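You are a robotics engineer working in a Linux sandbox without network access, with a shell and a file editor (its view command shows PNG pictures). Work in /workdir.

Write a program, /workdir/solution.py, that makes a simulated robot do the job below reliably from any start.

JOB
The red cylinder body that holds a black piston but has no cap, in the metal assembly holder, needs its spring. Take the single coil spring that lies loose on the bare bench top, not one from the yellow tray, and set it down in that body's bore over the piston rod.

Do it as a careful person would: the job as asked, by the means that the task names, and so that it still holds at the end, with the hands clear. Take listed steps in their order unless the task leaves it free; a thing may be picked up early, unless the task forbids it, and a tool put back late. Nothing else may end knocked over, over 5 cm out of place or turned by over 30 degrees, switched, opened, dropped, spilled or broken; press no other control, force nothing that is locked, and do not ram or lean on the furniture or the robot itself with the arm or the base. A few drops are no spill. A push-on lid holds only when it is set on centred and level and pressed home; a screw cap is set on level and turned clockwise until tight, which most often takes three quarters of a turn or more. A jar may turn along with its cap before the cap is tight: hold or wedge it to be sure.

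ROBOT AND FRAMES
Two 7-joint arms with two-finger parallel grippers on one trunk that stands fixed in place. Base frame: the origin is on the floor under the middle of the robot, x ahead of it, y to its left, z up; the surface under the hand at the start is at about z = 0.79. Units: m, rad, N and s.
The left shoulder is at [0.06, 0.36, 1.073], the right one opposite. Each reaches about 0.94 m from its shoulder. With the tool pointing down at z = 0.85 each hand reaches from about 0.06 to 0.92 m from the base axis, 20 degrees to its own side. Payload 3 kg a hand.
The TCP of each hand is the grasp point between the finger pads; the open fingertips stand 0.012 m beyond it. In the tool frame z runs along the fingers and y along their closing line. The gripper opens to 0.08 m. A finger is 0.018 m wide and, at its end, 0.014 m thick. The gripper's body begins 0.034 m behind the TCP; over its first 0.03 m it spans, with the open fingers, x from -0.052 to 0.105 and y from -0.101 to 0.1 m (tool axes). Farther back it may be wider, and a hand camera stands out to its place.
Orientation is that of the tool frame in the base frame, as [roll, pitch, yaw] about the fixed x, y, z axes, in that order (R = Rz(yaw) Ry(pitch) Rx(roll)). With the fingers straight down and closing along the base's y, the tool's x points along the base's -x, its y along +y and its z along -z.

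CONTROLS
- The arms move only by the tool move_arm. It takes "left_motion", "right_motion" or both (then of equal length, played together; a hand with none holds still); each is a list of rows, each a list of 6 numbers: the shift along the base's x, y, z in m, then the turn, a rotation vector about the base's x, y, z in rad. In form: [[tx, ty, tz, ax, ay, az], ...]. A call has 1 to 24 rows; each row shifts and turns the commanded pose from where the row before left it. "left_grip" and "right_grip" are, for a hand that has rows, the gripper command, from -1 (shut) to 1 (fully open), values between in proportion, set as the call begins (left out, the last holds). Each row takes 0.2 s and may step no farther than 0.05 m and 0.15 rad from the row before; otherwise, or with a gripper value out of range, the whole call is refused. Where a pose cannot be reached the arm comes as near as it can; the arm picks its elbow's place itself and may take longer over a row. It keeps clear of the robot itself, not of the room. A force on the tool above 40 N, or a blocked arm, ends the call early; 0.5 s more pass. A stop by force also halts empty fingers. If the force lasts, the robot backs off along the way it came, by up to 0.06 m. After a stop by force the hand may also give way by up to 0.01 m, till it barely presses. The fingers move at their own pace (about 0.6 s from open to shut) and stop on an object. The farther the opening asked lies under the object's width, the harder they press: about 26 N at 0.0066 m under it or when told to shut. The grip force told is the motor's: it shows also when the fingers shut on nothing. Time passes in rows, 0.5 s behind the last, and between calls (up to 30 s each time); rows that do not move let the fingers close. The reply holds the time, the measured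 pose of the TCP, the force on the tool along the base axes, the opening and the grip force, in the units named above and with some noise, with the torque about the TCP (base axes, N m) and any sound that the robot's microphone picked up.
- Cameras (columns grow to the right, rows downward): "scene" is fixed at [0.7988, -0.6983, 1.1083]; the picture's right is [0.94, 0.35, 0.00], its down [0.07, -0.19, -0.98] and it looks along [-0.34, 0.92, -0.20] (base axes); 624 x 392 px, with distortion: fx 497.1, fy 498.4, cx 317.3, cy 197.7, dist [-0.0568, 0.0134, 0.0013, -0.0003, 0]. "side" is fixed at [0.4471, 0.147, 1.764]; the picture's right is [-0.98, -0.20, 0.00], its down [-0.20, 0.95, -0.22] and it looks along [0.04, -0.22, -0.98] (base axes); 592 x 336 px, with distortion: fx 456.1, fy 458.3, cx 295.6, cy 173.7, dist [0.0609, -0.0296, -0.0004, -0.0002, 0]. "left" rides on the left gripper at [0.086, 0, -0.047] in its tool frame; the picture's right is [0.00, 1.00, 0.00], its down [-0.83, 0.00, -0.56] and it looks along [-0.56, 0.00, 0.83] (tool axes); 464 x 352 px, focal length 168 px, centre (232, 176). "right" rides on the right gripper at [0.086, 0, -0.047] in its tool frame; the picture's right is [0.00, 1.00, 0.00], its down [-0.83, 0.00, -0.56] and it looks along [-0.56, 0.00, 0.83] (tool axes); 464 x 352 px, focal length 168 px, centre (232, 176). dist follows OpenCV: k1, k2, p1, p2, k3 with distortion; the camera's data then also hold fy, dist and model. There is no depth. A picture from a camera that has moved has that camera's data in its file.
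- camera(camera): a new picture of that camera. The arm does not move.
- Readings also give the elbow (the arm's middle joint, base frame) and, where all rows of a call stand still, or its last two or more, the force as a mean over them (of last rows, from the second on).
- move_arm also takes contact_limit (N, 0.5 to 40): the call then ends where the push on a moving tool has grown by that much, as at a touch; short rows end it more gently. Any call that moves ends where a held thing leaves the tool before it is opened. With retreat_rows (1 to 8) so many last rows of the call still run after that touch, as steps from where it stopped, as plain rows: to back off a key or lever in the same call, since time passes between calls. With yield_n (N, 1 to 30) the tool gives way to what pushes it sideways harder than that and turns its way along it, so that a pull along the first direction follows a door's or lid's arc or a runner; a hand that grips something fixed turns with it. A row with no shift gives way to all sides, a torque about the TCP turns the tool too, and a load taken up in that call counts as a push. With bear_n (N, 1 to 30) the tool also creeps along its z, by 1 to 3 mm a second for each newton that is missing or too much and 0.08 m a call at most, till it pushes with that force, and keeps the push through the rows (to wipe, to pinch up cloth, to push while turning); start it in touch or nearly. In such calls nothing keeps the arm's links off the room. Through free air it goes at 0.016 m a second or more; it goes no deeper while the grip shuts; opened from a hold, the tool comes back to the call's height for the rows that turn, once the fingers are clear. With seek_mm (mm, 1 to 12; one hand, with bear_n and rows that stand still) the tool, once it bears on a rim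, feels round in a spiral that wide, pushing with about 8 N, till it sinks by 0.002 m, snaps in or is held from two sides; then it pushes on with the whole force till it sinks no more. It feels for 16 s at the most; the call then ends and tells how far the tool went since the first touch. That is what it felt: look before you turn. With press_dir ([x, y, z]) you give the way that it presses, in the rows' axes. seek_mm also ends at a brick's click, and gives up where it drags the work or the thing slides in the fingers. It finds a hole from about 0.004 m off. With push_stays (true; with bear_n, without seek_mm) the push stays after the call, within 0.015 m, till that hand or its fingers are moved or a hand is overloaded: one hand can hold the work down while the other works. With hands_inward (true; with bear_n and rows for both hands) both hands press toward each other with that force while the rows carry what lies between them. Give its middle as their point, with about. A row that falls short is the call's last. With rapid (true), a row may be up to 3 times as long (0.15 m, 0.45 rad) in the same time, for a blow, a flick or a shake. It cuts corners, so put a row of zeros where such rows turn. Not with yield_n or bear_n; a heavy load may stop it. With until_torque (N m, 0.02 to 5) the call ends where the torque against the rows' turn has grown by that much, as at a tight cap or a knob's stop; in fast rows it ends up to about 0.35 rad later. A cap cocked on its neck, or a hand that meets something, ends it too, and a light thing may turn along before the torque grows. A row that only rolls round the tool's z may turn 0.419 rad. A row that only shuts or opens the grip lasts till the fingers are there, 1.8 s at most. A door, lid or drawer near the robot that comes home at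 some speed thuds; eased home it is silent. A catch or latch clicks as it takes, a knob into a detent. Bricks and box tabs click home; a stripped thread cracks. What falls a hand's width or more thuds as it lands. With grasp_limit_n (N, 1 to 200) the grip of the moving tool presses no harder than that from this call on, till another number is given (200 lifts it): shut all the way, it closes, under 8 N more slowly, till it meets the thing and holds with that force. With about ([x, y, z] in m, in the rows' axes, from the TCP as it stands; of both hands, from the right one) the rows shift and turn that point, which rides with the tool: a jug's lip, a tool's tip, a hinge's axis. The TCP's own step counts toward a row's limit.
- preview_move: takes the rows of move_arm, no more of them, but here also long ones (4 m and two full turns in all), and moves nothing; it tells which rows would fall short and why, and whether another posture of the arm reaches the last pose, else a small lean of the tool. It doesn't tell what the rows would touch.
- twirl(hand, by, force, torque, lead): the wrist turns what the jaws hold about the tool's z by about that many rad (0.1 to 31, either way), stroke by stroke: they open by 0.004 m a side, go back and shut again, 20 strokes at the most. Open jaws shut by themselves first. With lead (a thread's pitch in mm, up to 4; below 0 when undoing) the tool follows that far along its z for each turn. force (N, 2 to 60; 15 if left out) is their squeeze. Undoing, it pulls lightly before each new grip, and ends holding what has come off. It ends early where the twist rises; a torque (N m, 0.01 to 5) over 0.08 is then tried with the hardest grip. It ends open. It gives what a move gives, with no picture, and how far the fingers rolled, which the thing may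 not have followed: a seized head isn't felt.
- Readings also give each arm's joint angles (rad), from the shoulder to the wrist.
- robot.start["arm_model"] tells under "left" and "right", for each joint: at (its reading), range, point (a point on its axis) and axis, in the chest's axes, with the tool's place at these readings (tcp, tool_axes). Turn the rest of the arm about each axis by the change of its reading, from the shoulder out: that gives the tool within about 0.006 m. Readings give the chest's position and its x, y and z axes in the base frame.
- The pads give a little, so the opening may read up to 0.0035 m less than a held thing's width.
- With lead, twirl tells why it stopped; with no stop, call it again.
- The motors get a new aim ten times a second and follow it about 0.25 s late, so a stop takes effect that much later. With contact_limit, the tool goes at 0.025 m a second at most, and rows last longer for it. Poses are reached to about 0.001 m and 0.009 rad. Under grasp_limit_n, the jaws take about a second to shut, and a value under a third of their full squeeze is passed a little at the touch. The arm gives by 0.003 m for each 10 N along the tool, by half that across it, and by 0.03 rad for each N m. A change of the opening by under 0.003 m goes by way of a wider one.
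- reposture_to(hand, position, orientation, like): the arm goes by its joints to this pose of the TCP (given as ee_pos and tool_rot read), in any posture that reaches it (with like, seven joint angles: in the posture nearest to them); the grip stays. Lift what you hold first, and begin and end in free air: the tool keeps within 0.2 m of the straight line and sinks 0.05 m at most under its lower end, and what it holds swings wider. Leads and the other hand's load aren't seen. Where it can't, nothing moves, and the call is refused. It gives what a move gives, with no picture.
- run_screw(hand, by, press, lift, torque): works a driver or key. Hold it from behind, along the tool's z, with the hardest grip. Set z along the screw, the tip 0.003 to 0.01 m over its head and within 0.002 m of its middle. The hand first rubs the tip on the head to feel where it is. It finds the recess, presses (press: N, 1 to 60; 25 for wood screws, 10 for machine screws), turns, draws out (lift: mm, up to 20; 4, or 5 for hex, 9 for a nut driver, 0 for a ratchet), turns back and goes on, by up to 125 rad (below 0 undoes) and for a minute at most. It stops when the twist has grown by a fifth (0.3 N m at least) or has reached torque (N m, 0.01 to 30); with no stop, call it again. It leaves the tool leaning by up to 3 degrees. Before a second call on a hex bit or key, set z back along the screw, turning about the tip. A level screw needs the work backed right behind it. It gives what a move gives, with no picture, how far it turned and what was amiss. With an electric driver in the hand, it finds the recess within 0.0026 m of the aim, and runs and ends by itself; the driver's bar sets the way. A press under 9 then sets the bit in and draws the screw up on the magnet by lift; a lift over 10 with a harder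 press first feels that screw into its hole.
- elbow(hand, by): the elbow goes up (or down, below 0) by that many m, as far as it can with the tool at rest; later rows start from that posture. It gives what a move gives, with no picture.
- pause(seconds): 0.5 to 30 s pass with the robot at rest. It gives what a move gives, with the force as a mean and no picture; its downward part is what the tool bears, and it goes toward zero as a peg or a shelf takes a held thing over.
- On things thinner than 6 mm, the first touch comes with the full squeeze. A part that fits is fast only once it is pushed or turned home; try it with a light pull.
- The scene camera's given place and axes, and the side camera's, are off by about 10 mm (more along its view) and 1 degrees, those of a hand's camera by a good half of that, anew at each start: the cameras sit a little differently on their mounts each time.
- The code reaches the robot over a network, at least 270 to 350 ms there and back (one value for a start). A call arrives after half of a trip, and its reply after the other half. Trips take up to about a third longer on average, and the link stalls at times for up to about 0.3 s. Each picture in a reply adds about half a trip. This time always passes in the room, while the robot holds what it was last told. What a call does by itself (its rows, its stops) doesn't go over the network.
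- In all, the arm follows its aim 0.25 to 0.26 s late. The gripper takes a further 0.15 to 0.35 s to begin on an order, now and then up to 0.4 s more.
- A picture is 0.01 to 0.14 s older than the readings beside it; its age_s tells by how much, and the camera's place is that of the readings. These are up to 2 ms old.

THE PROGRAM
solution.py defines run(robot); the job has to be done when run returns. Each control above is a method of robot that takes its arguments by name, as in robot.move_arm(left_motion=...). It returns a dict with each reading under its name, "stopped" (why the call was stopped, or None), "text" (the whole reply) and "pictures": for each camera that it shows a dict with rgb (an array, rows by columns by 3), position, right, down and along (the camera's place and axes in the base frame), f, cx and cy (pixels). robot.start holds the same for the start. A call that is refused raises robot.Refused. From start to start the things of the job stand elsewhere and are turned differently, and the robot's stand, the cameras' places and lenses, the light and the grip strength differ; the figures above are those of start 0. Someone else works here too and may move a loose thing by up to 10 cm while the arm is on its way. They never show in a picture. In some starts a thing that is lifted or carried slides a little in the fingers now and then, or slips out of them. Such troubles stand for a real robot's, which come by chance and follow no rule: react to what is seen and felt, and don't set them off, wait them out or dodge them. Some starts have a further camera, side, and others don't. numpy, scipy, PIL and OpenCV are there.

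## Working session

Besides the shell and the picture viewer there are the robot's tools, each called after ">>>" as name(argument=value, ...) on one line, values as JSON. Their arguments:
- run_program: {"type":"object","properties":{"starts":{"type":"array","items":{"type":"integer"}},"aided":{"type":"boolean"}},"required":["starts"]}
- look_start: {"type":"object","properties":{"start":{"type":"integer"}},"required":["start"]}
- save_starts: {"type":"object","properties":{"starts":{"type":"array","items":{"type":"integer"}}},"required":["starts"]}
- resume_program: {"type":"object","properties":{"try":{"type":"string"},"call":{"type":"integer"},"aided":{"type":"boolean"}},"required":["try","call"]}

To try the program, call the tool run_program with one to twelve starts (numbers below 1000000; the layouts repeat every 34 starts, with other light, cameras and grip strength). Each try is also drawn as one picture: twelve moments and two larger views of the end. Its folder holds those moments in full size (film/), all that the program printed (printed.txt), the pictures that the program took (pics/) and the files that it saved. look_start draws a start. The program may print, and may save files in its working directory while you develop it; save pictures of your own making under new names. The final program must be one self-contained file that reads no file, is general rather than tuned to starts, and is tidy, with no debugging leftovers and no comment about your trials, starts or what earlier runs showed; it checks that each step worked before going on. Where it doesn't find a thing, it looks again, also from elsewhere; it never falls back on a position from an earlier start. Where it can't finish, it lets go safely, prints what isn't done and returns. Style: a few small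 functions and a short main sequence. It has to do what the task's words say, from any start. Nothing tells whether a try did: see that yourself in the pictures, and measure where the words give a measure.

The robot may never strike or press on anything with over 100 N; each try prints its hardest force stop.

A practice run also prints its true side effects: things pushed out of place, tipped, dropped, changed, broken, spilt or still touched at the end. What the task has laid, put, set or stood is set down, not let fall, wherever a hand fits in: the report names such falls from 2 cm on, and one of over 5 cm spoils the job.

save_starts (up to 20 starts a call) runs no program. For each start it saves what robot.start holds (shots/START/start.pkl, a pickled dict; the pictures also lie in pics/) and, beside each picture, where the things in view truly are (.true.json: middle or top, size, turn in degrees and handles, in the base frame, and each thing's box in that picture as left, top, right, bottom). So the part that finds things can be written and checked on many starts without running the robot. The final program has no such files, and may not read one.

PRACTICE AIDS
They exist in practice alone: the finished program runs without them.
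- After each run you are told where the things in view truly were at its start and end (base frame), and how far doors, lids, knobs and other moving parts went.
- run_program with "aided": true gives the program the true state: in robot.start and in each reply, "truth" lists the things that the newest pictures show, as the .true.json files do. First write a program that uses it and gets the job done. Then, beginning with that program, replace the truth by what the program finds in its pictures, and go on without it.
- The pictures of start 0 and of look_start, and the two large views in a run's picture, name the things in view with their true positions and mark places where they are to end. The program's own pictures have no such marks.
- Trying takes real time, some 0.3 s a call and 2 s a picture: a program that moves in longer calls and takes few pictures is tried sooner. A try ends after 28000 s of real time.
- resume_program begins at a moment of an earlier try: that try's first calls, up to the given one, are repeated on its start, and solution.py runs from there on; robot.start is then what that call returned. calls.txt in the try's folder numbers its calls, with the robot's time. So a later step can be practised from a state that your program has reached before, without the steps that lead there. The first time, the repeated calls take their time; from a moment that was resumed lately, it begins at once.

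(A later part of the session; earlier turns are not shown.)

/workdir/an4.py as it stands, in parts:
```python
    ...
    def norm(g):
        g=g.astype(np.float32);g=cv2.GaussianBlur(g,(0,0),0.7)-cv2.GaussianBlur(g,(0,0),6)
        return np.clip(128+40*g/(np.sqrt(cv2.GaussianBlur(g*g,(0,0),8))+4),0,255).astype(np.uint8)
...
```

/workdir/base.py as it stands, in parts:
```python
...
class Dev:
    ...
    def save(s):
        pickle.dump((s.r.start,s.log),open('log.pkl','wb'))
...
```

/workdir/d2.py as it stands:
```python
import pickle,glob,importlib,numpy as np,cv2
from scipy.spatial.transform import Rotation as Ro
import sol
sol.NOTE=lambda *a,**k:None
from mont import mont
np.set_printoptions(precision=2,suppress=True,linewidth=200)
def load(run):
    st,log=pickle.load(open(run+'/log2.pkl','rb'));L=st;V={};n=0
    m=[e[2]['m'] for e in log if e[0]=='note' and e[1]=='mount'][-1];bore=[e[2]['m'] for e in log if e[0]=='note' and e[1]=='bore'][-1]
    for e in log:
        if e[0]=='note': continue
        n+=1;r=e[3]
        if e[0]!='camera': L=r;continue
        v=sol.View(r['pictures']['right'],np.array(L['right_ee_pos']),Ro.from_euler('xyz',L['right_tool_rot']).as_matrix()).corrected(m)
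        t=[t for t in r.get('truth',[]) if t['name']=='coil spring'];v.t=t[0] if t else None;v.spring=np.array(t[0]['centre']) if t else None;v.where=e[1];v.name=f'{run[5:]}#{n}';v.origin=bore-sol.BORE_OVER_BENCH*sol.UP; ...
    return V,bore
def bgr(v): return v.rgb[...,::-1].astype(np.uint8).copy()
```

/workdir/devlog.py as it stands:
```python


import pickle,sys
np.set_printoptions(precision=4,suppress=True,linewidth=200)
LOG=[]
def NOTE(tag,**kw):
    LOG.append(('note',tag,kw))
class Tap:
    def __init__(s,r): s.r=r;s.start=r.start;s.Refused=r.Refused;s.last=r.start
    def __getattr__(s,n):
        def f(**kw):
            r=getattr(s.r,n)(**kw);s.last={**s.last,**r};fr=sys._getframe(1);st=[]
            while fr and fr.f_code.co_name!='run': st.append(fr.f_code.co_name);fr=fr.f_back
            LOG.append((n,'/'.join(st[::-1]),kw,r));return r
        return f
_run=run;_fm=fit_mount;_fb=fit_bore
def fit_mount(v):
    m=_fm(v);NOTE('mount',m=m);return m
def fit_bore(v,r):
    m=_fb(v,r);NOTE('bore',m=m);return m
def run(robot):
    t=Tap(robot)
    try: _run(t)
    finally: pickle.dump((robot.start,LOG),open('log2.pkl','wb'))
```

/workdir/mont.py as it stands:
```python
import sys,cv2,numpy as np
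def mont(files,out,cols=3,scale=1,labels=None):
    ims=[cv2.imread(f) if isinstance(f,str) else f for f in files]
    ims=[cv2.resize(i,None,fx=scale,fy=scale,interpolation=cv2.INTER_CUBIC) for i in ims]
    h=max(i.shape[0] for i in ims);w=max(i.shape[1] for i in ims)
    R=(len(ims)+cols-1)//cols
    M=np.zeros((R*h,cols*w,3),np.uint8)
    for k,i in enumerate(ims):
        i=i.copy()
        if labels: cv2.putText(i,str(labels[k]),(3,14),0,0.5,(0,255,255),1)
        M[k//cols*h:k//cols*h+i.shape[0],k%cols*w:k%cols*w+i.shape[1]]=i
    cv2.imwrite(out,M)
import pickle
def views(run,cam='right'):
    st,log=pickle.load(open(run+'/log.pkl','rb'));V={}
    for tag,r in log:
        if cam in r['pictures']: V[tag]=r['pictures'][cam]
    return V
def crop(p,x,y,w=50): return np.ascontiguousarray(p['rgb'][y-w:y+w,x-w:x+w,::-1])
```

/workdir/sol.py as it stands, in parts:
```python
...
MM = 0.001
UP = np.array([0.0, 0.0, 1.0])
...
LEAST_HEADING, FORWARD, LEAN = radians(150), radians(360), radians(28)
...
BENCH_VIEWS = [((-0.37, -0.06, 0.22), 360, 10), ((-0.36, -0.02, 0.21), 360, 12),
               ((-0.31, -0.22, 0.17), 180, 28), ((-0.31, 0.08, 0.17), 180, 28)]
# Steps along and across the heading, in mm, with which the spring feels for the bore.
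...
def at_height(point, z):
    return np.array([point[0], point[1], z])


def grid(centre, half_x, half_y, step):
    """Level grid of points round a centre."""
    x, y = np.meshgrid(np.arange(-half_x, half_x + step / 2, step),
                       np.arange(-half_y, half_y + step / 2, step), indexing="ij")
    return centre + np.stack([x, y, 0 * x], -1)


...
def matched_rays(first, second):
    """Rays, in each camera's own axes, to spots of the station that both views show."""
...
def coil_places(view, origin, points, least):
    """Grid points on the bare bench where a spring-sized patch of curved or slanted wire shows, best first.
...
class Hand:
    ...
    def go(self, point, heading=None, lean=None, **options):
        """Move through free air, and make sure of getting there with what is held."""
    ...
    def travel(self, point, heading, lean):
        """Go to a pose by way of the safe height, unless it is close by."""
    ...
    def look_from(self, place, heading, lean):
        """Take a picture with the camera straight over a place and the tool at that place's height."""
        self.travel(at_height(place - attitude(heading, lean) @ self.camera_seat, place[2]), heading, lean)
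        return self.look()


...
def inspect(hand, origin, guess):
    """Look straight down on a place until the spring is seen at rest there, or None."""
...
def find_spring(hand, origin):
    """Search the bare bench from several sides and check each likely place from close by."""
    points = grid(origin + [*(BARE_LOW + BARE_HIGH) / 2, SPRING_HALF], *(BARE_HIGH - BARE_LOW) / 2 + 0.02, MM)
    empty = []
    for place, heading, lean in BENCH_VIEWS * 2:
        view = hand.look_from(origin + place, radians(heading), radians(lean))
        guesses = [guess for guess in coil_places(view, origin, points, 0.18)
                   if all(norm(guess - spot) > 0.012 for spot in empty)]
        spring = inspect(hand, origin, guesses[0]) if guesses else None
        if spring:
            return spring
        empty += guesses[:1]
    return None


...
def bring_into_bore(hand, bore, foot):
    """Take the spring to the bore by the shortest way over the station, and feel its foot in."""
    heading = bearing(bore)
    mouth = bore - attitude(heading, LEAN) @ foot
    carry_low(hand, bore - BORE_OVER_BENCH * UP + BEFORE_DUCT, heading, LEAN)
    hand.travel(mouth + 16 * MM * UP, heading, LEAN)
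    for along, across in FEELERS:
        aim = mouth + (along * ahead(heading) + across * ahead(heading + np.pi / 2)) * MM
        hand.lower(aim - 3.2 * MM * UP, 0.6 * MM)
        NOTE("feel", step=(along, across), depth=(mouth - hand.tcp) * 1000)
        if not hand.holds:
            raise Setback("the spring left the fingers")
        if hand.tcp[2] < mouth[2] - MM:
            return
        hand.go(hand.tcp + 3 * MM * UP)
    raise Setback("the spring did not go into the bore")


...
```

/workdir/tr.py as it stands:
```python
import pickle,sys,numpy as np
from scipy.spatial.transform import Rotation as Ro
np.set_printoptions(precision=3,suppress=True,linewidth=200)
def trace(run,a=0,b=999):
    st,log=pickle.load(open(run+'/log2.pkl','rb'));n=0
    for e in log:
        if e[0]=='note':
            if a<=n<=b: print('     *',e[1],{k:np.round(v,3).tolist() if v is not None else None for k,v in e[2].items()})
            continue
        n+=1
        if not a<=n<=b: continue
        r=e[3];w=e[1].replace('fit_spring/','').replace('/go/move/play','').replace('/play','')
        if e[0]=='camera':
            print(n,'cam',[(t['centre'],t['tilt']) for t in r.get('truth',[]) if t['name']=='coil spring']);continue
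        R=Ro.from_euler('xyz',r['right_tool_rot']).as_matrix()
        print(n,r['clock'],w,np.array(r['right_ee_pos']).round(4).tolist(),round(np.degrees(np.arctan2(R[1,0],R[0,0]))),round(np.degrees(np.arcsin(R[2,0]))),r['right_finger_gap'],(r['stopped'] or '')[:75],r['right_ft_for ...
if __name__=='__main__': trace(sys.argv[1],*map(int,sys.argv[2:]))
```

>>> run_program(starts=[24,26,28,29], aided=true)

```text
start 24: the program ran to its end; ended at 333 s after 220 calls; force stops 0; side effects: none; picture: runs/015_start24/film.png
truly, at the start (base frame, m): coil spring middle [0.3, -0.094, 0.798], turned 20.0 degrees; holder body bore top [0.772, -0.045, 0.82], turned -90.0 degrees; wide-bore cylinder body middle [0.631, 0.318, 0.972], turned 10.0 degrees; workpiece pallet middle [0.685, 0.35, 0.947], turned -90.0 degrees; fallen cylinder cap middle [0.666, -0.112, 0.795], turned -70.0 degrees; cap feed button middle [0.54, -0.545, 0.84], slid to -0.0 (shut 0.0, open 0.004); belt switch middle [0.603, -0.545, 0.849], turned to 0.0 degrees (shut -50.0, open 50.0); spring shuttle middle [0.805, -0.264, 0.81], slid to 0.0 (shut 0.0, open 0.069); wide-bore cylinder body middle [0.772, -0.045, 0.829], turned -75.0 degrees; wide piston middle [0.772, -0.045, 0.831], turned -90.0 degrees; spring feed button middle [0.54, -0.597, 0.84], slid to -0.0 (shut 0.0, open 0.004); workpiece pallet middle [0.858, 0.35, 0.947], turned -90.0 degrees; air valve middle [0.603, -0.609, 0.849], turned to 90.0 degrees (shut 0.0, open 90.0)
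truly, at the end (base frame, m): coil spring middle [0.772, -0.044, 0.832], turned -138.0 degrees; holder body bore top [0.772, -0.044, 0.82], turned -90.0 degrees; fallen cylinder cap middle [0.666, -0.112, 0.795], turned -70.0 degrees; wide piston middle [0.772, -0.044, 0.831], turned -88.0 degrees; wide-bore cylinder body middle [0.772, -0.044, 0.829], turned -75.0 degrees; spring shuttle middle [0.805, -0.264, 0.81], slid to 0.0 (shut 0.0, open 0.069); right clamp knob middle [0.87, 0.192, 0.805], turned to 0.0 degrees (shut 0.0, open 90.0); cylinder cap middle [0.973, -0.303, 0.914], turned -154.0 degrees; cylinder cap middle [0.973, -0.303, 0.904], turned 169.0 degrees; cylinder cap middle [0.973, -0.303, 0.894], turned 132.0 degrees; cylinder cap middle [0.973, -0.303, 0.884], turned 95.0 degrees; left clamp knob middle [0.863, 0.243, 0.805], turned to 0.0 degrees (shut 0.0, open 90.0); wide-bore cylinder body middle [0.631, 0.318, 0.972], turned 10.0 degrees; cap pusher middle [0.973, -0.375, 0.835], slid to 0.0 (shut 0.0, open 0.07); workpiece pallet middle [0.685, 0.35, 0.947], turned -90.0 degrees
truly, parts that move: cap feed button slides from 0 (shut) to 4 (open) mm: -0 at the start, -0 to -0 on the way, -0 at the end; belt switch turns from -50 (shut) to 50 (open) degrees: 0 at the start, 0 to 0 on the way, 0 at the end; spring shuttle slides from 0 (shut) to 69 (open) mm: 0 at the start, 0 to 0 on the way, 0 at the end; spring feed button slides from 0 (shut) to 4 (open) mm: -0 at the start, -0 to -0 on the way, -0 at the end; air valve turns from 0 (shut) to 90 (open) degrees: 90 at the start, 90 to 90 on the way, 90 at the end; right clamp knob turns from 0 (shut) to 90 (open) degrees: 0 at the start, 0 to 0 on the way, 0 at the end; left clamp knob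 turns from 0 (shut) to 90 (open) degrees: 0 at the start, 0 to 0 on the way, 0 at the end; cap pusher slides from 0 (shut) to 70 (open) mm: 0 at the start, 0 to 0 on the way, 0 at the end
(np.float64(3.6), 4.0) feelers 1 [ 0.7  0.3 -0.8] 12 True
Starting over: test
(np.float64(2.7), 4.2) feelers 5 [-0.3  0.3  2.2] 174 True
Starting over: test
(np.float64(2.8), 3.6) feelers 3 [-0.3 -0.7  2.2] 174 True
Starting over: test
(np.float64(4.7), 4.7) feelers 6 [0.7 1.3 0.2] 161 True
Done: the spring sits in the bore, over the piston rod.

start 26: the program ran to its end; ended at 613 s after 348 calls; force stops 0; side effects: none; picture: runs/015_start26/film.png
truly, at the start (base frame, m): coil spring middle [0.534, 0.035, 0.798], turned -87.0 degrees; holder body bore top [0.872, -0.045, 0.82], turned -90.0 degrees; wide-bore cylinder body middle [0.731, 0.318, 0.972], turned 10.0 degrees; workpiece pallet middle [0.784, 0.35, 0.947], turned -90.0 degrees; workpiece pallet middle [0.958, 0.35, 0.947], turned -90.0 degrees; left clamp knob middle [0.963, 0.243, 0.805], turned to 0.0 degrees (shut 0.0, open 90.0); cap feed button middle [0.64, -0.545, 0.84], slid to -0.0 (shut 0.0, open 0.004); belt switch middle [0.703, -0.545, 0.849], turned to 0.0 degrees (shut -50.0, open 50.0); right clamp knob middle [0.97, 0.192, 0.805], turned to 0.0 degrees (shut 0.0, open 90.0); fallen cylinder cap middle [0.766, -0.112, 0.795], turned -70.0 degrees; wide-bore cylinder body middle [0.872, -0.045, 0.829], turned -75.0 degrees; wide piston middle [0.873, -0.045, 0.831], turned -90.0 degrees; spring shuttle middle [0.905, -0.264, 0.81], slid to 0.0 (shut 0.0, open 0.069); spring feed button middle [0.64, -0.597, 0.84], slid to -0.0 (shut 0.0, open 0.004); air valve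 middle [0.703, -0.609, 0.849], turned to 90.0 degrees (shut 0.0, open 90.0)
truly, at the end (base frame, m): coil spring middle [0.873, -0.044, 0.832], turned -35.0 degrees; holder body bore top [0.873, -0.044, 0.82], turned -90.0 degrees; fallen cylinder cap middle [0.766, -0.112, 0.795], turned -70.0 degrees; wide piston middle [0.873, -0.045, 0.831], turned -91.0 degrees; wide-bore cylinder body middle [0.873, -0.044, 0.829], turned -75.0 degrees; wide-bore cylinder body middle [0.731, 0.318, 0.972], turned 10.0 degrees; workpiece pallet middle [0.784, 0.35, 0.947], turned -90.0 degrees; right clamp knob middle [0.97, 0.192, 0.805], turned to 0.0 degrees (shut 0.0, open 90.0); left clamp knob middle [0.963, 0.243, 0.805], turned to 0.0 degrees (shut 0.0, open 90.0); spring shuttle middle [0.905, -0.264, 0.81], slid to 0.0 (shut 0.0, open 0.069)
truly, parts that move: left clamp knob turns from 0 (shut) to 90 (open) degrees: 0 at the start, 0 to 0 on the way, 0 at the end; cap feed button slides from 0 (shut) to 4 (open) mm: -0 at the start, -0 to -0 on the way, -0 at the end; belt switch turns from -50 (shut) to 50 (open) degrees: 0 at the start, 0 to 0 on the way, 0 at the end; right clamp knob turns from 0 (shut) to 90 (open) degrees: 0 at the start, 0 to 0 on the way, 0 at the end; spring shuttle slides from 0 (shut) to 69 (open) mm: 0 at the start, 0 to 0 on the way, 0 at the end; spring feed button slides from 0 (shut) to 4 (open) mm: -0 at the start, -0 to -0 on the way, -0 at the end; air valve turns from 0 (shut) to 90 (open) degrees: 90 at the start, 90 to 90 on the way, 90 at the end; cap pusher slides from 0 (shut) to 70 (open) mm: 0 at the start, 0 to 0 on the way, 0 at the end
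(np.float64(-4.0), 3.9) feelers 0 [-353.8   40.4  -42.8] 0 False
Starting over: the spring left the fingers
(np.float64(-3.9), 3.2) feelers 2 [ 1.2  1.4 -2.8] 5 True
Starting over: test
Starting over: the hand was stopped on its way
Starting over: the hand was stopped on its way
Starting over: the hand was stopped on its way
Starting over: the hand was stopped on its way
Starting over: the hand was stopped on its way
Starting over: the hand was stopped on its way
Starting over: the hand was stopped on its way
Starting over: the hand was stopped on its way
Starting over: the hand was stopped on its way
Starting over: the hand was stopped on its way
Not done: the spring is not set in the bore; the spring could not be brought into the bore

start 28: the program ran to its end; ended at 270 s after 191 calls; force stops 0; side effects: none; picture: runs/015_start28/film.png
truly, at the start (base frame, m): coil spring middle [0.382, 0.005, 0.798], turned -164.0 degrees; holder body bore top [0.822, -0.045, 0.82], turned -90.0 degrees; wide-bore cylinder body middle [0.681, 0.318, 0.972], turned 10.0 degrees; workpiece pallet middle [0.735, 0.35, 0.947], turned -90.0 degrees; belt switch middle [0.653, -0.545, 0.849], turned to 0.0 degrees (shut -50.0, open 50.0); cap feed button middle [0.59, -0.545, 0.84], slid to -0.0 (shut 0.0, open 0.004); workpiece pallet middle [0.908, 0.35, 0.947], turned -90.0 degrees; fallen cylinder cap middle [0.716, -0.112, 0.795], turned -70.0 degrees; spring shuttle middle [0.855, -0.264, 0.81], slid to 0.0 (shut 0.0, open 0.069); spring feed button middle [0.59, -0.597, 0.84], slid to -0.0 (shut 0.0, open 0.004); air valve middle [0.653, -0.609, 0.849], turned to 90.0 degrees (shut 0.0, open 90.0); left clamp knob middle [0.913, 0.243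, 0.805], turned to 0.0 degrees (shut 0.0, open 90.0); wide-bore cylinder body middle [0.822, -0.045, 0.829], turned -75.0 degrees; wide piston middle [0.822, -0.045, 0.831], turned -90.0 degrees; test button middle [0.59, -0.649, 0.84], slid to -0.0 (shut 0.0, open 0.004); right clamp knob middle [0.92, 0.192, 0.805], turned to 0.0 degrees (shut 0.0, open 90.0)
truly, at the end (base frame, m): coil spring middle [0.822, -0.046, 0.832], turned -50.0 degrees; holder body bore top [0.823, -0.045, 0.82], turned -90.0 degrees; fallen cylinder cap middle [0.716, -0.112, 0.795], turned -70.0 degrees; wide piston middle [0.822, -0.045, 0.831], turned -88.0 degrees; wide-bore cylinder body middle [0.823, -0.045, 0.829], turned -75.0 degrees; spring shuttle middle [0.855, -0.264, 0.81], slid to 0.0 (shut 0.0, open 0.069); right clamp knob middle [0.92, 0.192, 0.805], turned to 0.0 degrees (shut 0.0, open 90.0); cylinder cap middle [1.023, -0.304, 0.914], turned -154.0 degrees; cylinder cap middle [1.023, -0.303, 0.904], turned 169.0 degrees; cylinder cap middle [1.023, -0.304, 0.894], turned 132.0 degrees; cylinder cap middle [1.023, -0.303, 0.884], turned 95.0 degrees; left clamp knob middle [0.913, 0.243, 0.805], turned to 0.0 degrees (shut 0.0, open 90.0); wide-bore cylinder body middle [0.681, 0.318, 0.972], turned 10.0 degrees; cap pusher middle [1.023, -0.375, 0.835], slid to 0.0 (shut 0.0, open 0.07); workpiece pallet middle [0.735, 0.35, 0.947], turned -90.0 degrees
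truly, parts that move: belt switch turns from -50 (shut) to 50 (open) degrees: 0 at the start, 0 to 0 on the way, 0 at the end; cap feed button slides from 0 (shut) to 4 (open) mm: -0 at the start, -0 to -0 on the way, -0 at the end; spring shuttle slides from 0 (shut) to 69 (open) mm: 0 at the start, 0 to 0 on the way, 0 at the end; spring feed button slides from 0 (shut) to 4 (open) mm: -0 at the start, -0 to -0 on the way, -0 at the end; air valve turns from 0 (shut) to 90 (open) degrees: 90 at the start, 90 to 90 on the way, 90 at the end; left clamp knob turns from 0 (shut) to 90 (open) degrees: 0 at the start, 0 to 0 on the way, 0 at the end; test button slides from 0 (shut) to 4 (open) mm: -0 at the start, -0 to -0 on the way, -0 at the end; right clamp knob turns from 0 (shut) to 90 (open) degrees: 0 at the start, 0 to 0 on the way, 0 at the end
(np.float64(2.9), 2.9) feelers 2 [2.1 0.7 2.8] 26 True
Starting over: test
(np.float64(4.5), 3.0) feelers 3 [2.1 0.7 2.8] 15 True
Starting over: test
(np.float64(4.8), 2.7) feelers 5 [ 1.1 -0.3  2.8] 5 True
Starting over: test
(np.float64(-2.6), 3.0) feelers 2 [-0.9 -0.3  0.8] 1 True
Done: the spring sits in the bore, over the piston rod.

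start 29: the program ran to its end; ended at 279 s after 187 calls; force stops 0; side effects: none; picture: runs/015_start29/film.png
truly, at the start (base frame, m): coil spring middle [0.48, -0.067, 0.798], turned 95.0 degrees; holder body bore top [0.772, -0.095, 0.82], turned -90.0 degrees; wide-bore cylinder body middle [0.631, 0.268, 0.972], turned 10.0 degrees; workpiece pallet middle [0.684, 0.3, 0.947], turned -90.0 degrees; workpiece pallet middle [0.858, 0.3, 0.947], turned -90.0 degrees; fallen cylinder cap middle [0.666, -0.162, 0.795], turned -70.0 degrees; cap feed button middle [0.54, -0.595, 0.84], slid to -0.0 (shut 0.0, open 0.004); belt switch middle [0.603, -0.595, 0.849], turned to 0.0 degrees (shut -50.0, open 50.0); left clamp knob middle [0.863, 0.193, 0.805], turned to 0.0 degrees (shut 0.0, open 90.0); right clamp knob middle [0.87, 0.142, 0.805], turned to 0.0 degrees (shut 0.0, open 90.0); spring feed button middle [0.54, -0.647, 0.84], slid to -0.0 (shut 0.0, open 0.004); spring shuttle middle [0.805, -0.314, 0.81], slid to 0.0 (shut 0.0, open 0.069); wide-bore cylinder body middle [0.772, -0.095, 0.829], turned -75.0 degrees; wide piston middle [0.773, -0.095, 0.831], turned -90.0 degrees; air valve middle [0.603, -0.659, 0.849], turned to 90.0 degrees (shut 0.0, open 90.0)
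truly, at the end (base frame, m): coil spring middle [0.772, -0.094, 0.832], turned -124.0 degrees; holder body bore top [0.773, -0.094, 0.82], turned -90.0 degrees; wide piston middle [0.772, -0.094, 0.831], turned -90.0 degrees; wide-bore cylinder body middle [0.773, -0.094, 0.829], turned -75.0 degrees; fallen cylinder cap middle [0.666, -0.162, 0.795], turned -70.0 degrees; spring shuttle middle [0.805, -0.314, 0.81], slid to 0.0 (shut 0.0, open 0.069); right clamp knob middle [0.87, 0.142, 0.805], turned to 0.0 degrees (shut 0.0, open 90.0); cylinder cap middle [0.973, -0.353, 0.914], turned -154.0 degrees; cylinder cap middle [0.973, -0.353, 0.904], turned 169.0 degrees; cylinder cap middle [0.973, -0.353, 0.894], turned 132.0 degrees; cylinder cap middle [0.973, -0.353, 0.884], turned 95.0 degrees; left clamp knob middle [0.863, 0.193, 0.805], turned to 0.0 degrees (shut 0.0, open 90.0); wide-bore cylinder body middle [0.631, 0.268, 0.972], turned 10.0 degrees; workpiece pallet middle [0.684, 0.3, 0.947], turned -90.0 degrees; cap pusher middle [0.973, -0.424, 0.835], slid to 0.0 (shut 0.0, open 0.07)
truly, parts that move: cap feed button slides from 0 (shut) to 4 (open) mm: -0 at the start, -0 to -0 on the way, -0 at the end; belt switch turns from -50 (shut) to 50 (open) degrees: 0 at the start, 0 to 0 on the way, 0 at the end; left clamp knob turns from 0 (shut) to 90 (open) degrees: 0 at the start, 0 to 0 on the way, 0 at the end; right clamp knob turns from 0 (shut) to 90 (open) degrees: 0 at the start, 0 to 0 on the way, 0 at the end; spring feed button slides from 0 (shut) to 4 (open) mm: -0 at the start, -0 to -0 on the way, -0 at the end; spring shuttle slides from 0 (shut) to 69 (open) mm: 0 at the start, 0 to 0 on the way, 0 at the end; air valve turns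 from 0 (shut) to 90 (open) degrees: 90 at the start, 90 to 90 on the way, 90 at the end; cap pusher slides from 0 (shut) to 70 (open) mm: 0 at the start, 0 to 0 on the way, 0 at the end
(np.float64(3.3), 4.8) feelers 3 [-0.4  1.   0.1] 6 True
Starting over: test
(np.float64(5.0), 3.9) feelers 3 [1.6 1.  2.1] 17 True
Starting over: test
(np.float64(3.6), 3.3) feelers 3 [1.6 0.  1.1] 9 True
Starting over: test
(np.float64(-2.8), 3.1) feelers 2 [-0.4  0.   3.1] 0 True
Done: the spring sits in the bore, over the piston rod.
```

```bash
cd /workdir && python tr.py runs/015_start26 40 135 | cut -c1-190 | grep -v lower
```

```text
43 62.7 pick_up/grasp/grip [0.4611, 0.0928, 0.8169] 0 28 0.0161  
44 63.9 bring_into_bore/bring_into_bore/carry_low [0.4615, 0.0922, 0.8406] 0 28 0.0161  
45 67.1 bring_into_bore/bring_into_bore/carry_low [0.5526, -0.0458, 0.8427] 21 28 0.0002 stopped in row 9 (right hand): the held thing left the tool; the commanded  [-0.1, -0.2, -0.2]
46 68.6 free_hand/move [0.5527, -0.0459, 0.9379] 21 28 0.0002  
47 70.0 free_hand/grip [0.552, -0.0454, 0.9387] 21 28 0.0359  
48 72.2 find_spring/look_from/travel [0.4201, -0.1049, 1.0127] 0 10 0.0359  
49 cam [([0.519, -0.005, 0.798], 0)]
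     * places {'at': [[0.52, -0.002, 0.8], [0.599, -0.137, 0.8]], 'score': [0.478, 0.189]}
50 74.7 find_spring/inspect/look_from/travel [0.4615, -0.0023, 0.9411] 0 28 0.0359  
51 76.1 find_spring/inspect/look_from/travel [0.4606, -0.0008, 0.8341] 0 28 0.0359  
52 cam [([0.519, -0.005, 0.798], 0)]
     * places {'at': [[0.517, -0.005, 0.8]], 'score': [0.508]}
     * read {'ring': [0.519, -0.006, 0.8], 'blob': [0.517, -0.005, 0.8], 'filled': 0.28999999165534973, 'stripes': 0.039000000804662704}
53 77.7 find_spring/inspect/look_from/travel [0.4621, -0.0056, 0.8363] 0 28 0.0359  
54 cam [([0.519, -0.005, 0.798], 0)]
     * places {'at': [[0.516, -0.006, 0.8]], 'score': [0.591]}
     * read {'ring': [0.518, -0.006, 0.8], 'blob': [0.516, -0.006, 0.8], 'filled': 0.3499999940395355, 'stripes': 0.06800000369548798}
55 79.5 pick_up/grasp/travel [0.5218, -0.0061, 0.8537] 0 28 0.0359  
60 86.9 pick_up/grasp/grip [0.5227, -0.0059, 0.8157] 0 28 0.0163  
61 88.1 bring_into_bore/bring_into_bore/carry_low [0.5226, -0.0052, 0.8412] 0 28 0.0163  
62 89.8 bring_into_bore/bring_into_bore/carry_low [0.5524, -0.0452, 0.8412] 21 28 0.0163  
63 91.2 bring_into_bore/bring_into_bore/travel [0.5521, -0.0453, 0.9396] 21 28 0.0163  
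64 93.8 bring_into_bore/bring_into_bore/travel [0.8728, -0.0448, 0.9396] 21 28 0.0164  
65 95.1 bring_into_bore/bring_into_bore/travel [0.8727, -0.0444, 0.8791] 21 28 0.0164  
     * feel {'step': [0, 0], 'depth': [-0.555, 0.416, -11.002]}
67 97.5 bring_into_bore/bring_into_bore [0.8735, -0.0459, 0.8753] 21 28 0.0163  
     * feel {'step': [1.6, 0.0], 'depth': [-1.955, -0.884, 2.898]}
72 103.5 bring_into_bore [0.8746, -0.045, 0.8741] 21 28 0.0163  
73 105.1 free_hand/travel [0.876, -0.0448, 0.942] 21 28 0.0 stopped in row 2 (right hand): the held thing left the tool; the commanded  [-0.7, 0.0, 0.1]
74 106.1 free_hand/move [0.8763, -0.0453, 0.9418] 21 28 0.0  
75 107.6 free_hand/grip [0.8762, -0.0449, 0.9418] 21 28 0.036  
76 110.8 find_spring/look_from/travel [0.4217, -0.107, 1.0113] 0 10 0.036  
77 cam [([0.873, -0.044, 0.832], 0)]
     * places {'at': [[0.6, -0.135, 0.8]], 'score': [0.194]}
78 113.1 find_spring/inspect/look_from/travel [0.5399, -0.1328, 0.9411] 0 28 0.036  
79 114.7 find_spring/inspect/look_from/travel [0.5436, -0.1361, 0.8352] 0 28 0.036  
80 cam [([0.873, -0.044, 0.832], 0)]
     * places {'at': [], 'score': []}
81 116.9 find_spring/look_from/travel [0.5423, -0.1352, 0.9416] 0 28 0.036  
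82 118.5 find_spring/look_from/travel [0.4304, -0.0652, 1.0001] 0 12 0.036  
83 cam [([0.873, -0.044, 0.832], 0)]
     * places {'at': [[0.6, -0.134, 0.8]], 'score': [0.187]}
84 124.9 find_spring/look_from/travel [0.6025, -0.2422, 0.9663] -160 26 0.036  
85 126.3 find_spring/look_from/travel [0.6242, -0.2641, 0.9622] 180 28 0.036  
86 cam [([0.873, -0.044, 0.832], 0)]
     * places {'at': [], 'score': []}
87 129.6 find_spring/look_from/travel [0.6183, 0.0342, 0.962] 180 28 0.036  
88 cam [([0.873, -0.044, 0.832], 0)]
     * places {'at': [], 'score': []}
89 136.0 find_spring/look_from/travel [0.4449, -0.0908, 1.0034] -20 12 0.036  
90 137.5 find_spring/look_from/travel [0.4234, -0.1068, 1.0097] 0 10 0.036  
91 cam [([0.873, -0.044, 0.832], 0)]
     * places {'at': [[0.599, -0.138, 0.8]], 'score': [0.189]}
92 139.4 find_spring/look_from/travel [0.433, -0.0659, 1.0019] 0 12 0.036  
93 cam [([0.873, -0.044, 0.832], 0)]
     * places {'at': [[0.6, -0.133, 0.8]], 'score': [0.193]}
94 145.7 find_spring/look_from/travel [0.5996, -0.2418, 0.9672] -160 26 0.036  
95 147.1 find_spring/look_from/travel [0.6204, -0.2651, 0.9625] 180 28 0.036  
96 cam [([0.873, -0.044, 0.832], 0)]
     * places {'at': [], 'score': []}
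97 150.2 find_spring/look_from/travel [0.6217, 0.0349, 0.9625] 180 28 0.036  
98 cam [([0.873, -0.044, 0.832], 0)]
     * places {'at': [], 'score': []}
99 152.4 check_seated/bore_views/look_from/travel [0.638, 0.0282, 0.9596] -166 28 0.036  
100 153.6 check_seated/bore_views/look_from/travel [0.6381, 0.0275, 0.9595] -166 28 0.036  
101 154.6 free_hand/move [0.6381, 0.0275, 0.9595] -166 28 0.036  
102 155.6 free_hand/grip [0.6381, 0.0275, 0.9595] -166 28 0.036  
103 161.4 find_spring/look_from/travel [0.4293, -0.1003, 1.0096] -6 11 0.036  
104 162.5 find_spring/look_from/travel [0.4206, -0.1042, 1.0106] 0 10 0.036  
105 cam [([0.873, -0.044, 0.832], 0)]
     * places {'at': [], 'score': []}
106 164.5 find_spring/look_from/travel [0.4318, -0.0657, 1.0024] 0 12 0.036  
107 cam [([0.873, -0.044, 0.832], 0)]
     * places {'at': [], 'score': []}
108 170.8 find_spring/look_from/travel [0.6014, -0.2424, 0.9666] -160 26 0.036  
109 172.3 find_spring/look_from/travel [0.6214, -0.2652, 0.9615] -180 28 0.036  
110 cam [([0.873, -0.044, 0.832], 0)]
     * places {'at': [], 'score': []}
111 175.4 find_spring/look_from/travel [0.6218, 0.0339, 0.9603] -180 28 0.036  
112 cam [([0.873, -0.044, 0.832], 0)]
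     * places {'at': [], 'score': []}
113 181.8 find_spring/look_from/travel [0.4422, -0.0876, 1.0072] -20 12 0.036  
114 183.2 find_spring/look_from/travel [0.4192, -0.1028, 1.0126] 0 10 0.036  
115 cam [([0.873, -0.044, 0.832], 0)]
     * places {'at': [[0.6, -0.135, 0.8]], 'score': [0.195]}
116 185.5 find_spring/inspect/look_from/travel [0.5395, -0.1353, 0.9411] 0 28 0.036  
117 186.9 find_spring/inspect/look_from/travel [0.5419, -0.1338, 0.8363] 0 28 0.036  
118 cam [([0.873, -0.044, 0.832], 0)]
     * places {'at': [], 'score': []}
119 188.9 find_spring/look_from/travel [0.5416, -0.1337, 0.9394] 0 28 0.036  
120 190.5 find_spring/look_from/travel [0.4329, -0.064, 1.0011] 0 12 0.036  
121 cam [([0.873, -0.044, 0.832], 0)]
     * places {'at': [[0.6, -0.134, 0.8]], 'score': [0.208]}
122 196.8 find_spring/look_from/travel [0.6013, -0.2469, 0.9656] -160 26 0.036  
123 198.2 find_spring/look_from/travel [0.6227, -0.2681, 0.9604] 180 28 0.036  
124 cam [([0.873, -0.044, 0.832], 0)]
     * places {'at': [], 'score': []}
125 201.5 find_spring/look_from/travel [0.6217, 0.0334, 0.9618] -180 28 0.036  
126 cam [([0.873, -0.044, 0.832], 0)]
     * places {'at': [], 'score': []}
127 203.8 check_seated/bore_views/look_from/travel [0.638, 0.0264, 0.9605] -166 28 0.036  
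128 204.8 check_seated/bore_views/look_from/travel [0.6381, 0.0269, 0.9606] -165 28 0.036  
129 206.1 free_hand/move [0.638, 0.0264, 0.9605] -165 28 0.036  
130 207.1 free_hand/grip [0.638, 0.0264, 0.9605] -165 28 0.036  
131 212.8 find_spring/look_from/travel [0.4297, -0.1005, 1.0078] -6 11 0.036  
132 213.8 find_spring/look_from/travel [0.4211, -0.1061, 1.0107] 0 10 0.036  
133 cam [([0.873, -0.044, 0.832], 0)]
     * places {'at': [], 'score': []}
134 215.7 find_spring/look_from/travel [0.4318, -0.0649, 1.0014] 0 12 0.036  
135 cam [([0.873, -0.044, 0.832], 0)]
     * places {'at': [[0.6, -0.135, 0.8]], 'score': [0.183]}
```

```bash
cd /workdir && cat > t23.py <<'E'
from d2 import *
from sol import *
import matplotlib;matplotlib.use('Agg');import matplotlib.pyplot as plt
P=[]
for run in sorted(glob.glob('runs/012*')):
    V,bore=load(run);vs=list(V.values())[:10]
    for k,one in enumerate(vs):
        for two in vs[k+1:k+3]:
            a,b=matched_rays(one,two)
            for p,q in zip(a@one.axes.T,b@two.axes.T):
                t=np.linalg.lstsq(np.c_[p,-q],two.place-one.place,rcond=None)[0];x,y=one.place+t[0]*p,two.place+t[1]*q
                if norm(x-y)<.0005: P.append((x+y)/2-one.origin)
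P=np.array(P);m=(abs(P[:,1])<.25)&(P[:,0]>-.3)&(P[:,0]<.15)&(P[:,2]>-.01)&(P[:,2]<.15);P=P[m];P=P[np.argsort(P[:,2])]
plt.figure(figsize=(11,9));plt.scatter(-P[:,1],P[:,0],c=P[:,2]+.79,s=9,cmap='turbo');plt.colorbar();plt.axis('equal');plt.grid();plt.tight_layout();plt.savefig('v/a.png',dpi=85)
E
python t23.py
```

```text
Traceback (most recent call last):
  File "/workdir/t23.py", line 3, in <module>
    import matplotlib;matplotlib.use('Agg');import matplotlib.pyplot as plt
    ^^^^^^^^^^^^^^^^^
ModuleNotFoundError: No module named 'matplotlib'
```

View /workdir/v/a.png

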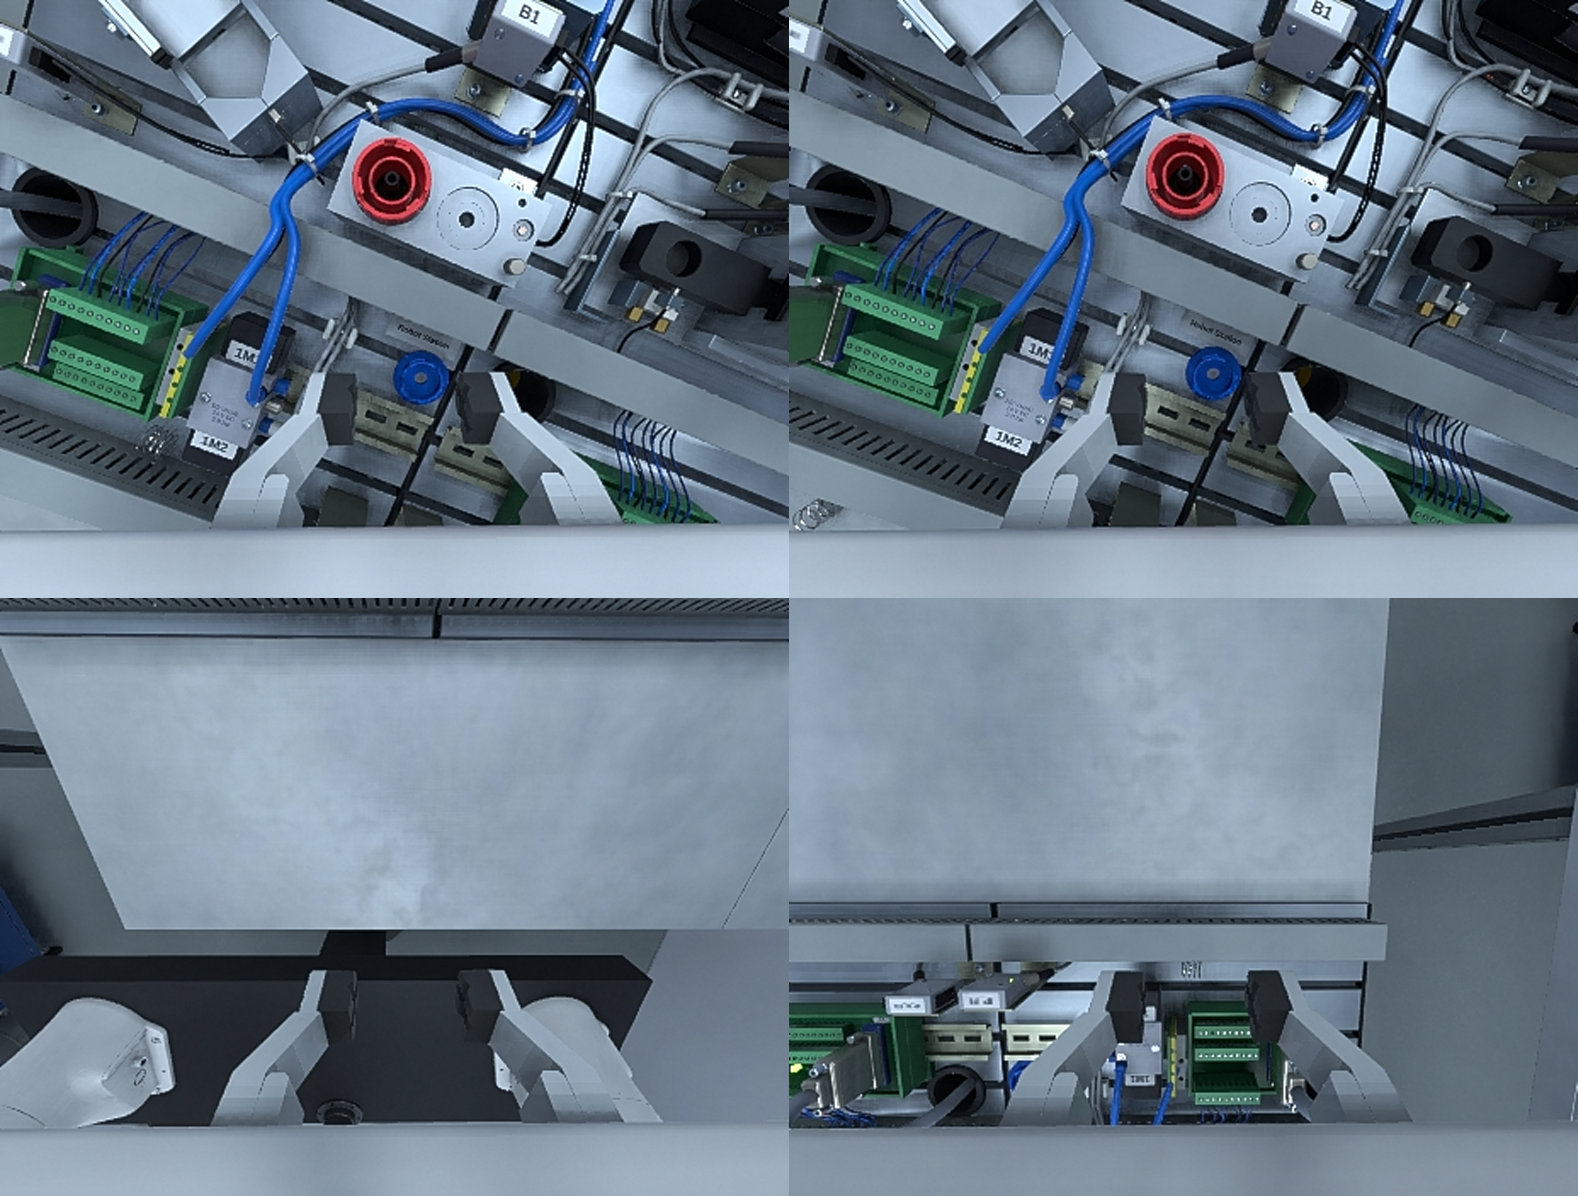

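```bash
cd /workdir && sed -i '/matplotlib/d;/^plt/d' t23.py && cat >> t23.py <<'E'
np.save('pts.npy',P)
ys=np.arange(.24,-.25,-.02);print('dx\\dy',' '.join('%3d'%round(y*100) for y in ys))
for x in np.arange(.12,-.29,-.02):
    row=[]
    for y in ys:
        z=P[(abs(P[:,0]-x)<.01)&(abs(P[:,1]-y)<.01),2];row.append('%3d'%(np.sort(z)[-2]*1000) if len(z)>2 else '  .')
    print('%5d'%round(x*100),' '.join(row))
E
python t23.py
```

```text
dx\dy  24  22  20  18  16  14  12  10   8   6   4   2   0  -2  -4  -6  -8 -10 -12 -14 -16 -18 -20 -22 -24
   12   .   .   .   .   .   .   .   .   .   .   .   .  32   .   .   .   .  -2   .   .   .   .   .   .   .
   10   .   .   .   .   .   .   .   .   .   .   .   .  21  58  58  48  13   4   0   6   8  22  67  66   3
    8   .   .   .   .   .   .   .   .   .   .   .  15  24  61  60  56   7   .   .   8   .   .  12   5   .
    6   .   .   .   .   .   .   .  43   .   .   .   9   .  13   .   8   8  31  12  13   7   .  12   .   .
    4   .   .   .   .   .   .   .   .  37  36  13  28   .   .   .   4   4   2   0  11  21  29   .  29   .
    2   .   .   .   .   .  47   .   .  38  19   .  50  52   .  41  42  42  19  10  13  22  37   .  21  36
    0  -1   .   .   .   .  46  34  36  38  31  34  52  55  50  40  43  44   3   4  11  21  33  29  23 109
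   -2   .   .   .  68  62   .   .  35   .  31  34  51  53  43  40   .  47   .   3  15  19  23   .   .   .
   -4  39   .   .   .   .   .   .   .   .   .  52  38   .   .   .   .  36  37   .   .   .   .   .   .   .
   -6  40   .   .   .   .  36   .   .   .  36   .   .   .   .   .   4  37  38   .   .   .   .   .   .   .
   -8   1  10   .   .   .   .   .   .   .   .   .   .  11   .   6   5  11  35   .   .   .   .  29  26  21
  -10   5  19   .  11   .   .   .   .   .  41   .   7   7   7   5   9   6   5  11   .   .   .   .  13  21
  -12   .   9   .  30  45  52  54  54  41  34  34  17  12   7   0  12   9   9  -2   .  74   .  50  46  38
  -14   2   .   .   .  72   .   .   .  42  33  37  34  25  10   5   5   9   4   7   5   5  79  29  39  34
  -16   .   .   .   .  74  47  46  43  43  38  42  31  26   .   .   .   8   8   4  10  12  72  40  35  40
  -18   .   .   .   .   .  38  38  38  37  32  31  31  26   .   .   .   3   .   .   .  29  34  39   .   .
  -20   0   .   .   .   .   .   .   .   .  30  31  31   0   .   .   .   2   1  64   .   2   .   .   .   .
  -22   .   .   .   .   .   .   .   .   .   .   .   .   .   .  75  76   .  66  67   .   .   .   .   .   .
  -24  35   .   .   .   .   .   .   .   .   .   .   .   .   .   .   .   .  34   .   .   .   .   .   .   .
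  -26  37   .   .   .   .   .   .   .   .   .   .   .   .   .   .   .   .   .   .   .   .   .   .   .   .
  -28   .   .   .   .   .   .   .   .   .   .   .   .   .   .   .   .   .   4   .   .   .   .   .   .   .
```

```bash
cd /workdir && python - <<'E'
s=open('sol.py').read()
def rep(a,b):
    global s
    assert s.count(a)==1,a
    s=s.replace(a,b)
rep('''    hand.travel(mouth + 16 * MM * UP, heading, LEAN)
''','''    hand.go(at_height(hand.tcp, mouth[2] + 0.04))
    hand.go(mouth + 0.02 * UP, heading, LEAN)
''')
rep('''               ((-0.31, -0.22, 0.17), 180, 28), ((-0.31, 0.08, 0.17), 180, 28)]''',
'''               ((-0.31, -0.22, 0.17), 180, 28), ((-0.31, 0.08, 0.17), 180, 28),
               ((-0.36, 0.02, 0.21), 360, 12), ((-0.36, -0.09, 0.22), 360, 10)]''')
rep('''    for place, heading, lean in BENCH_VIEWS * 2:
        view = hand.look_from(origin + place, radians(heading), radians(lean))
        guesses = [guess for guess in coil_places(view, origin, points, 0.18)
                   if all(norm(guess - spot) > 0.012 for spot in empty)]
        spring = inspect(hand, origin, guesses[0]) if guesses else None
        if spring:
            return spring
        empty += guesses[:1]
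    return None
''','''    for place, heading, lean in BENCH_VIEWS:
        with suppress(Setback):
            view = hand.look_from(origin + place, radians(heading), radians(lean))
            guesses = [guess for guess in coil_places(view, origin, points, 0.18)
                       if all(norm(guess - spot) > 0.012 for spot in checked)]
            checked += guesses[:1]
            if guesses and (spring := inspect(hand, origin, guesses[0])):
                return spring
    return None
''')
rep("    empty = []\n","    checked = []\n")
open('sol.py','w').write(s)
E
python --version; cat sol.py devlog.py > solution.py
```

```text
Python 3.13.15
```

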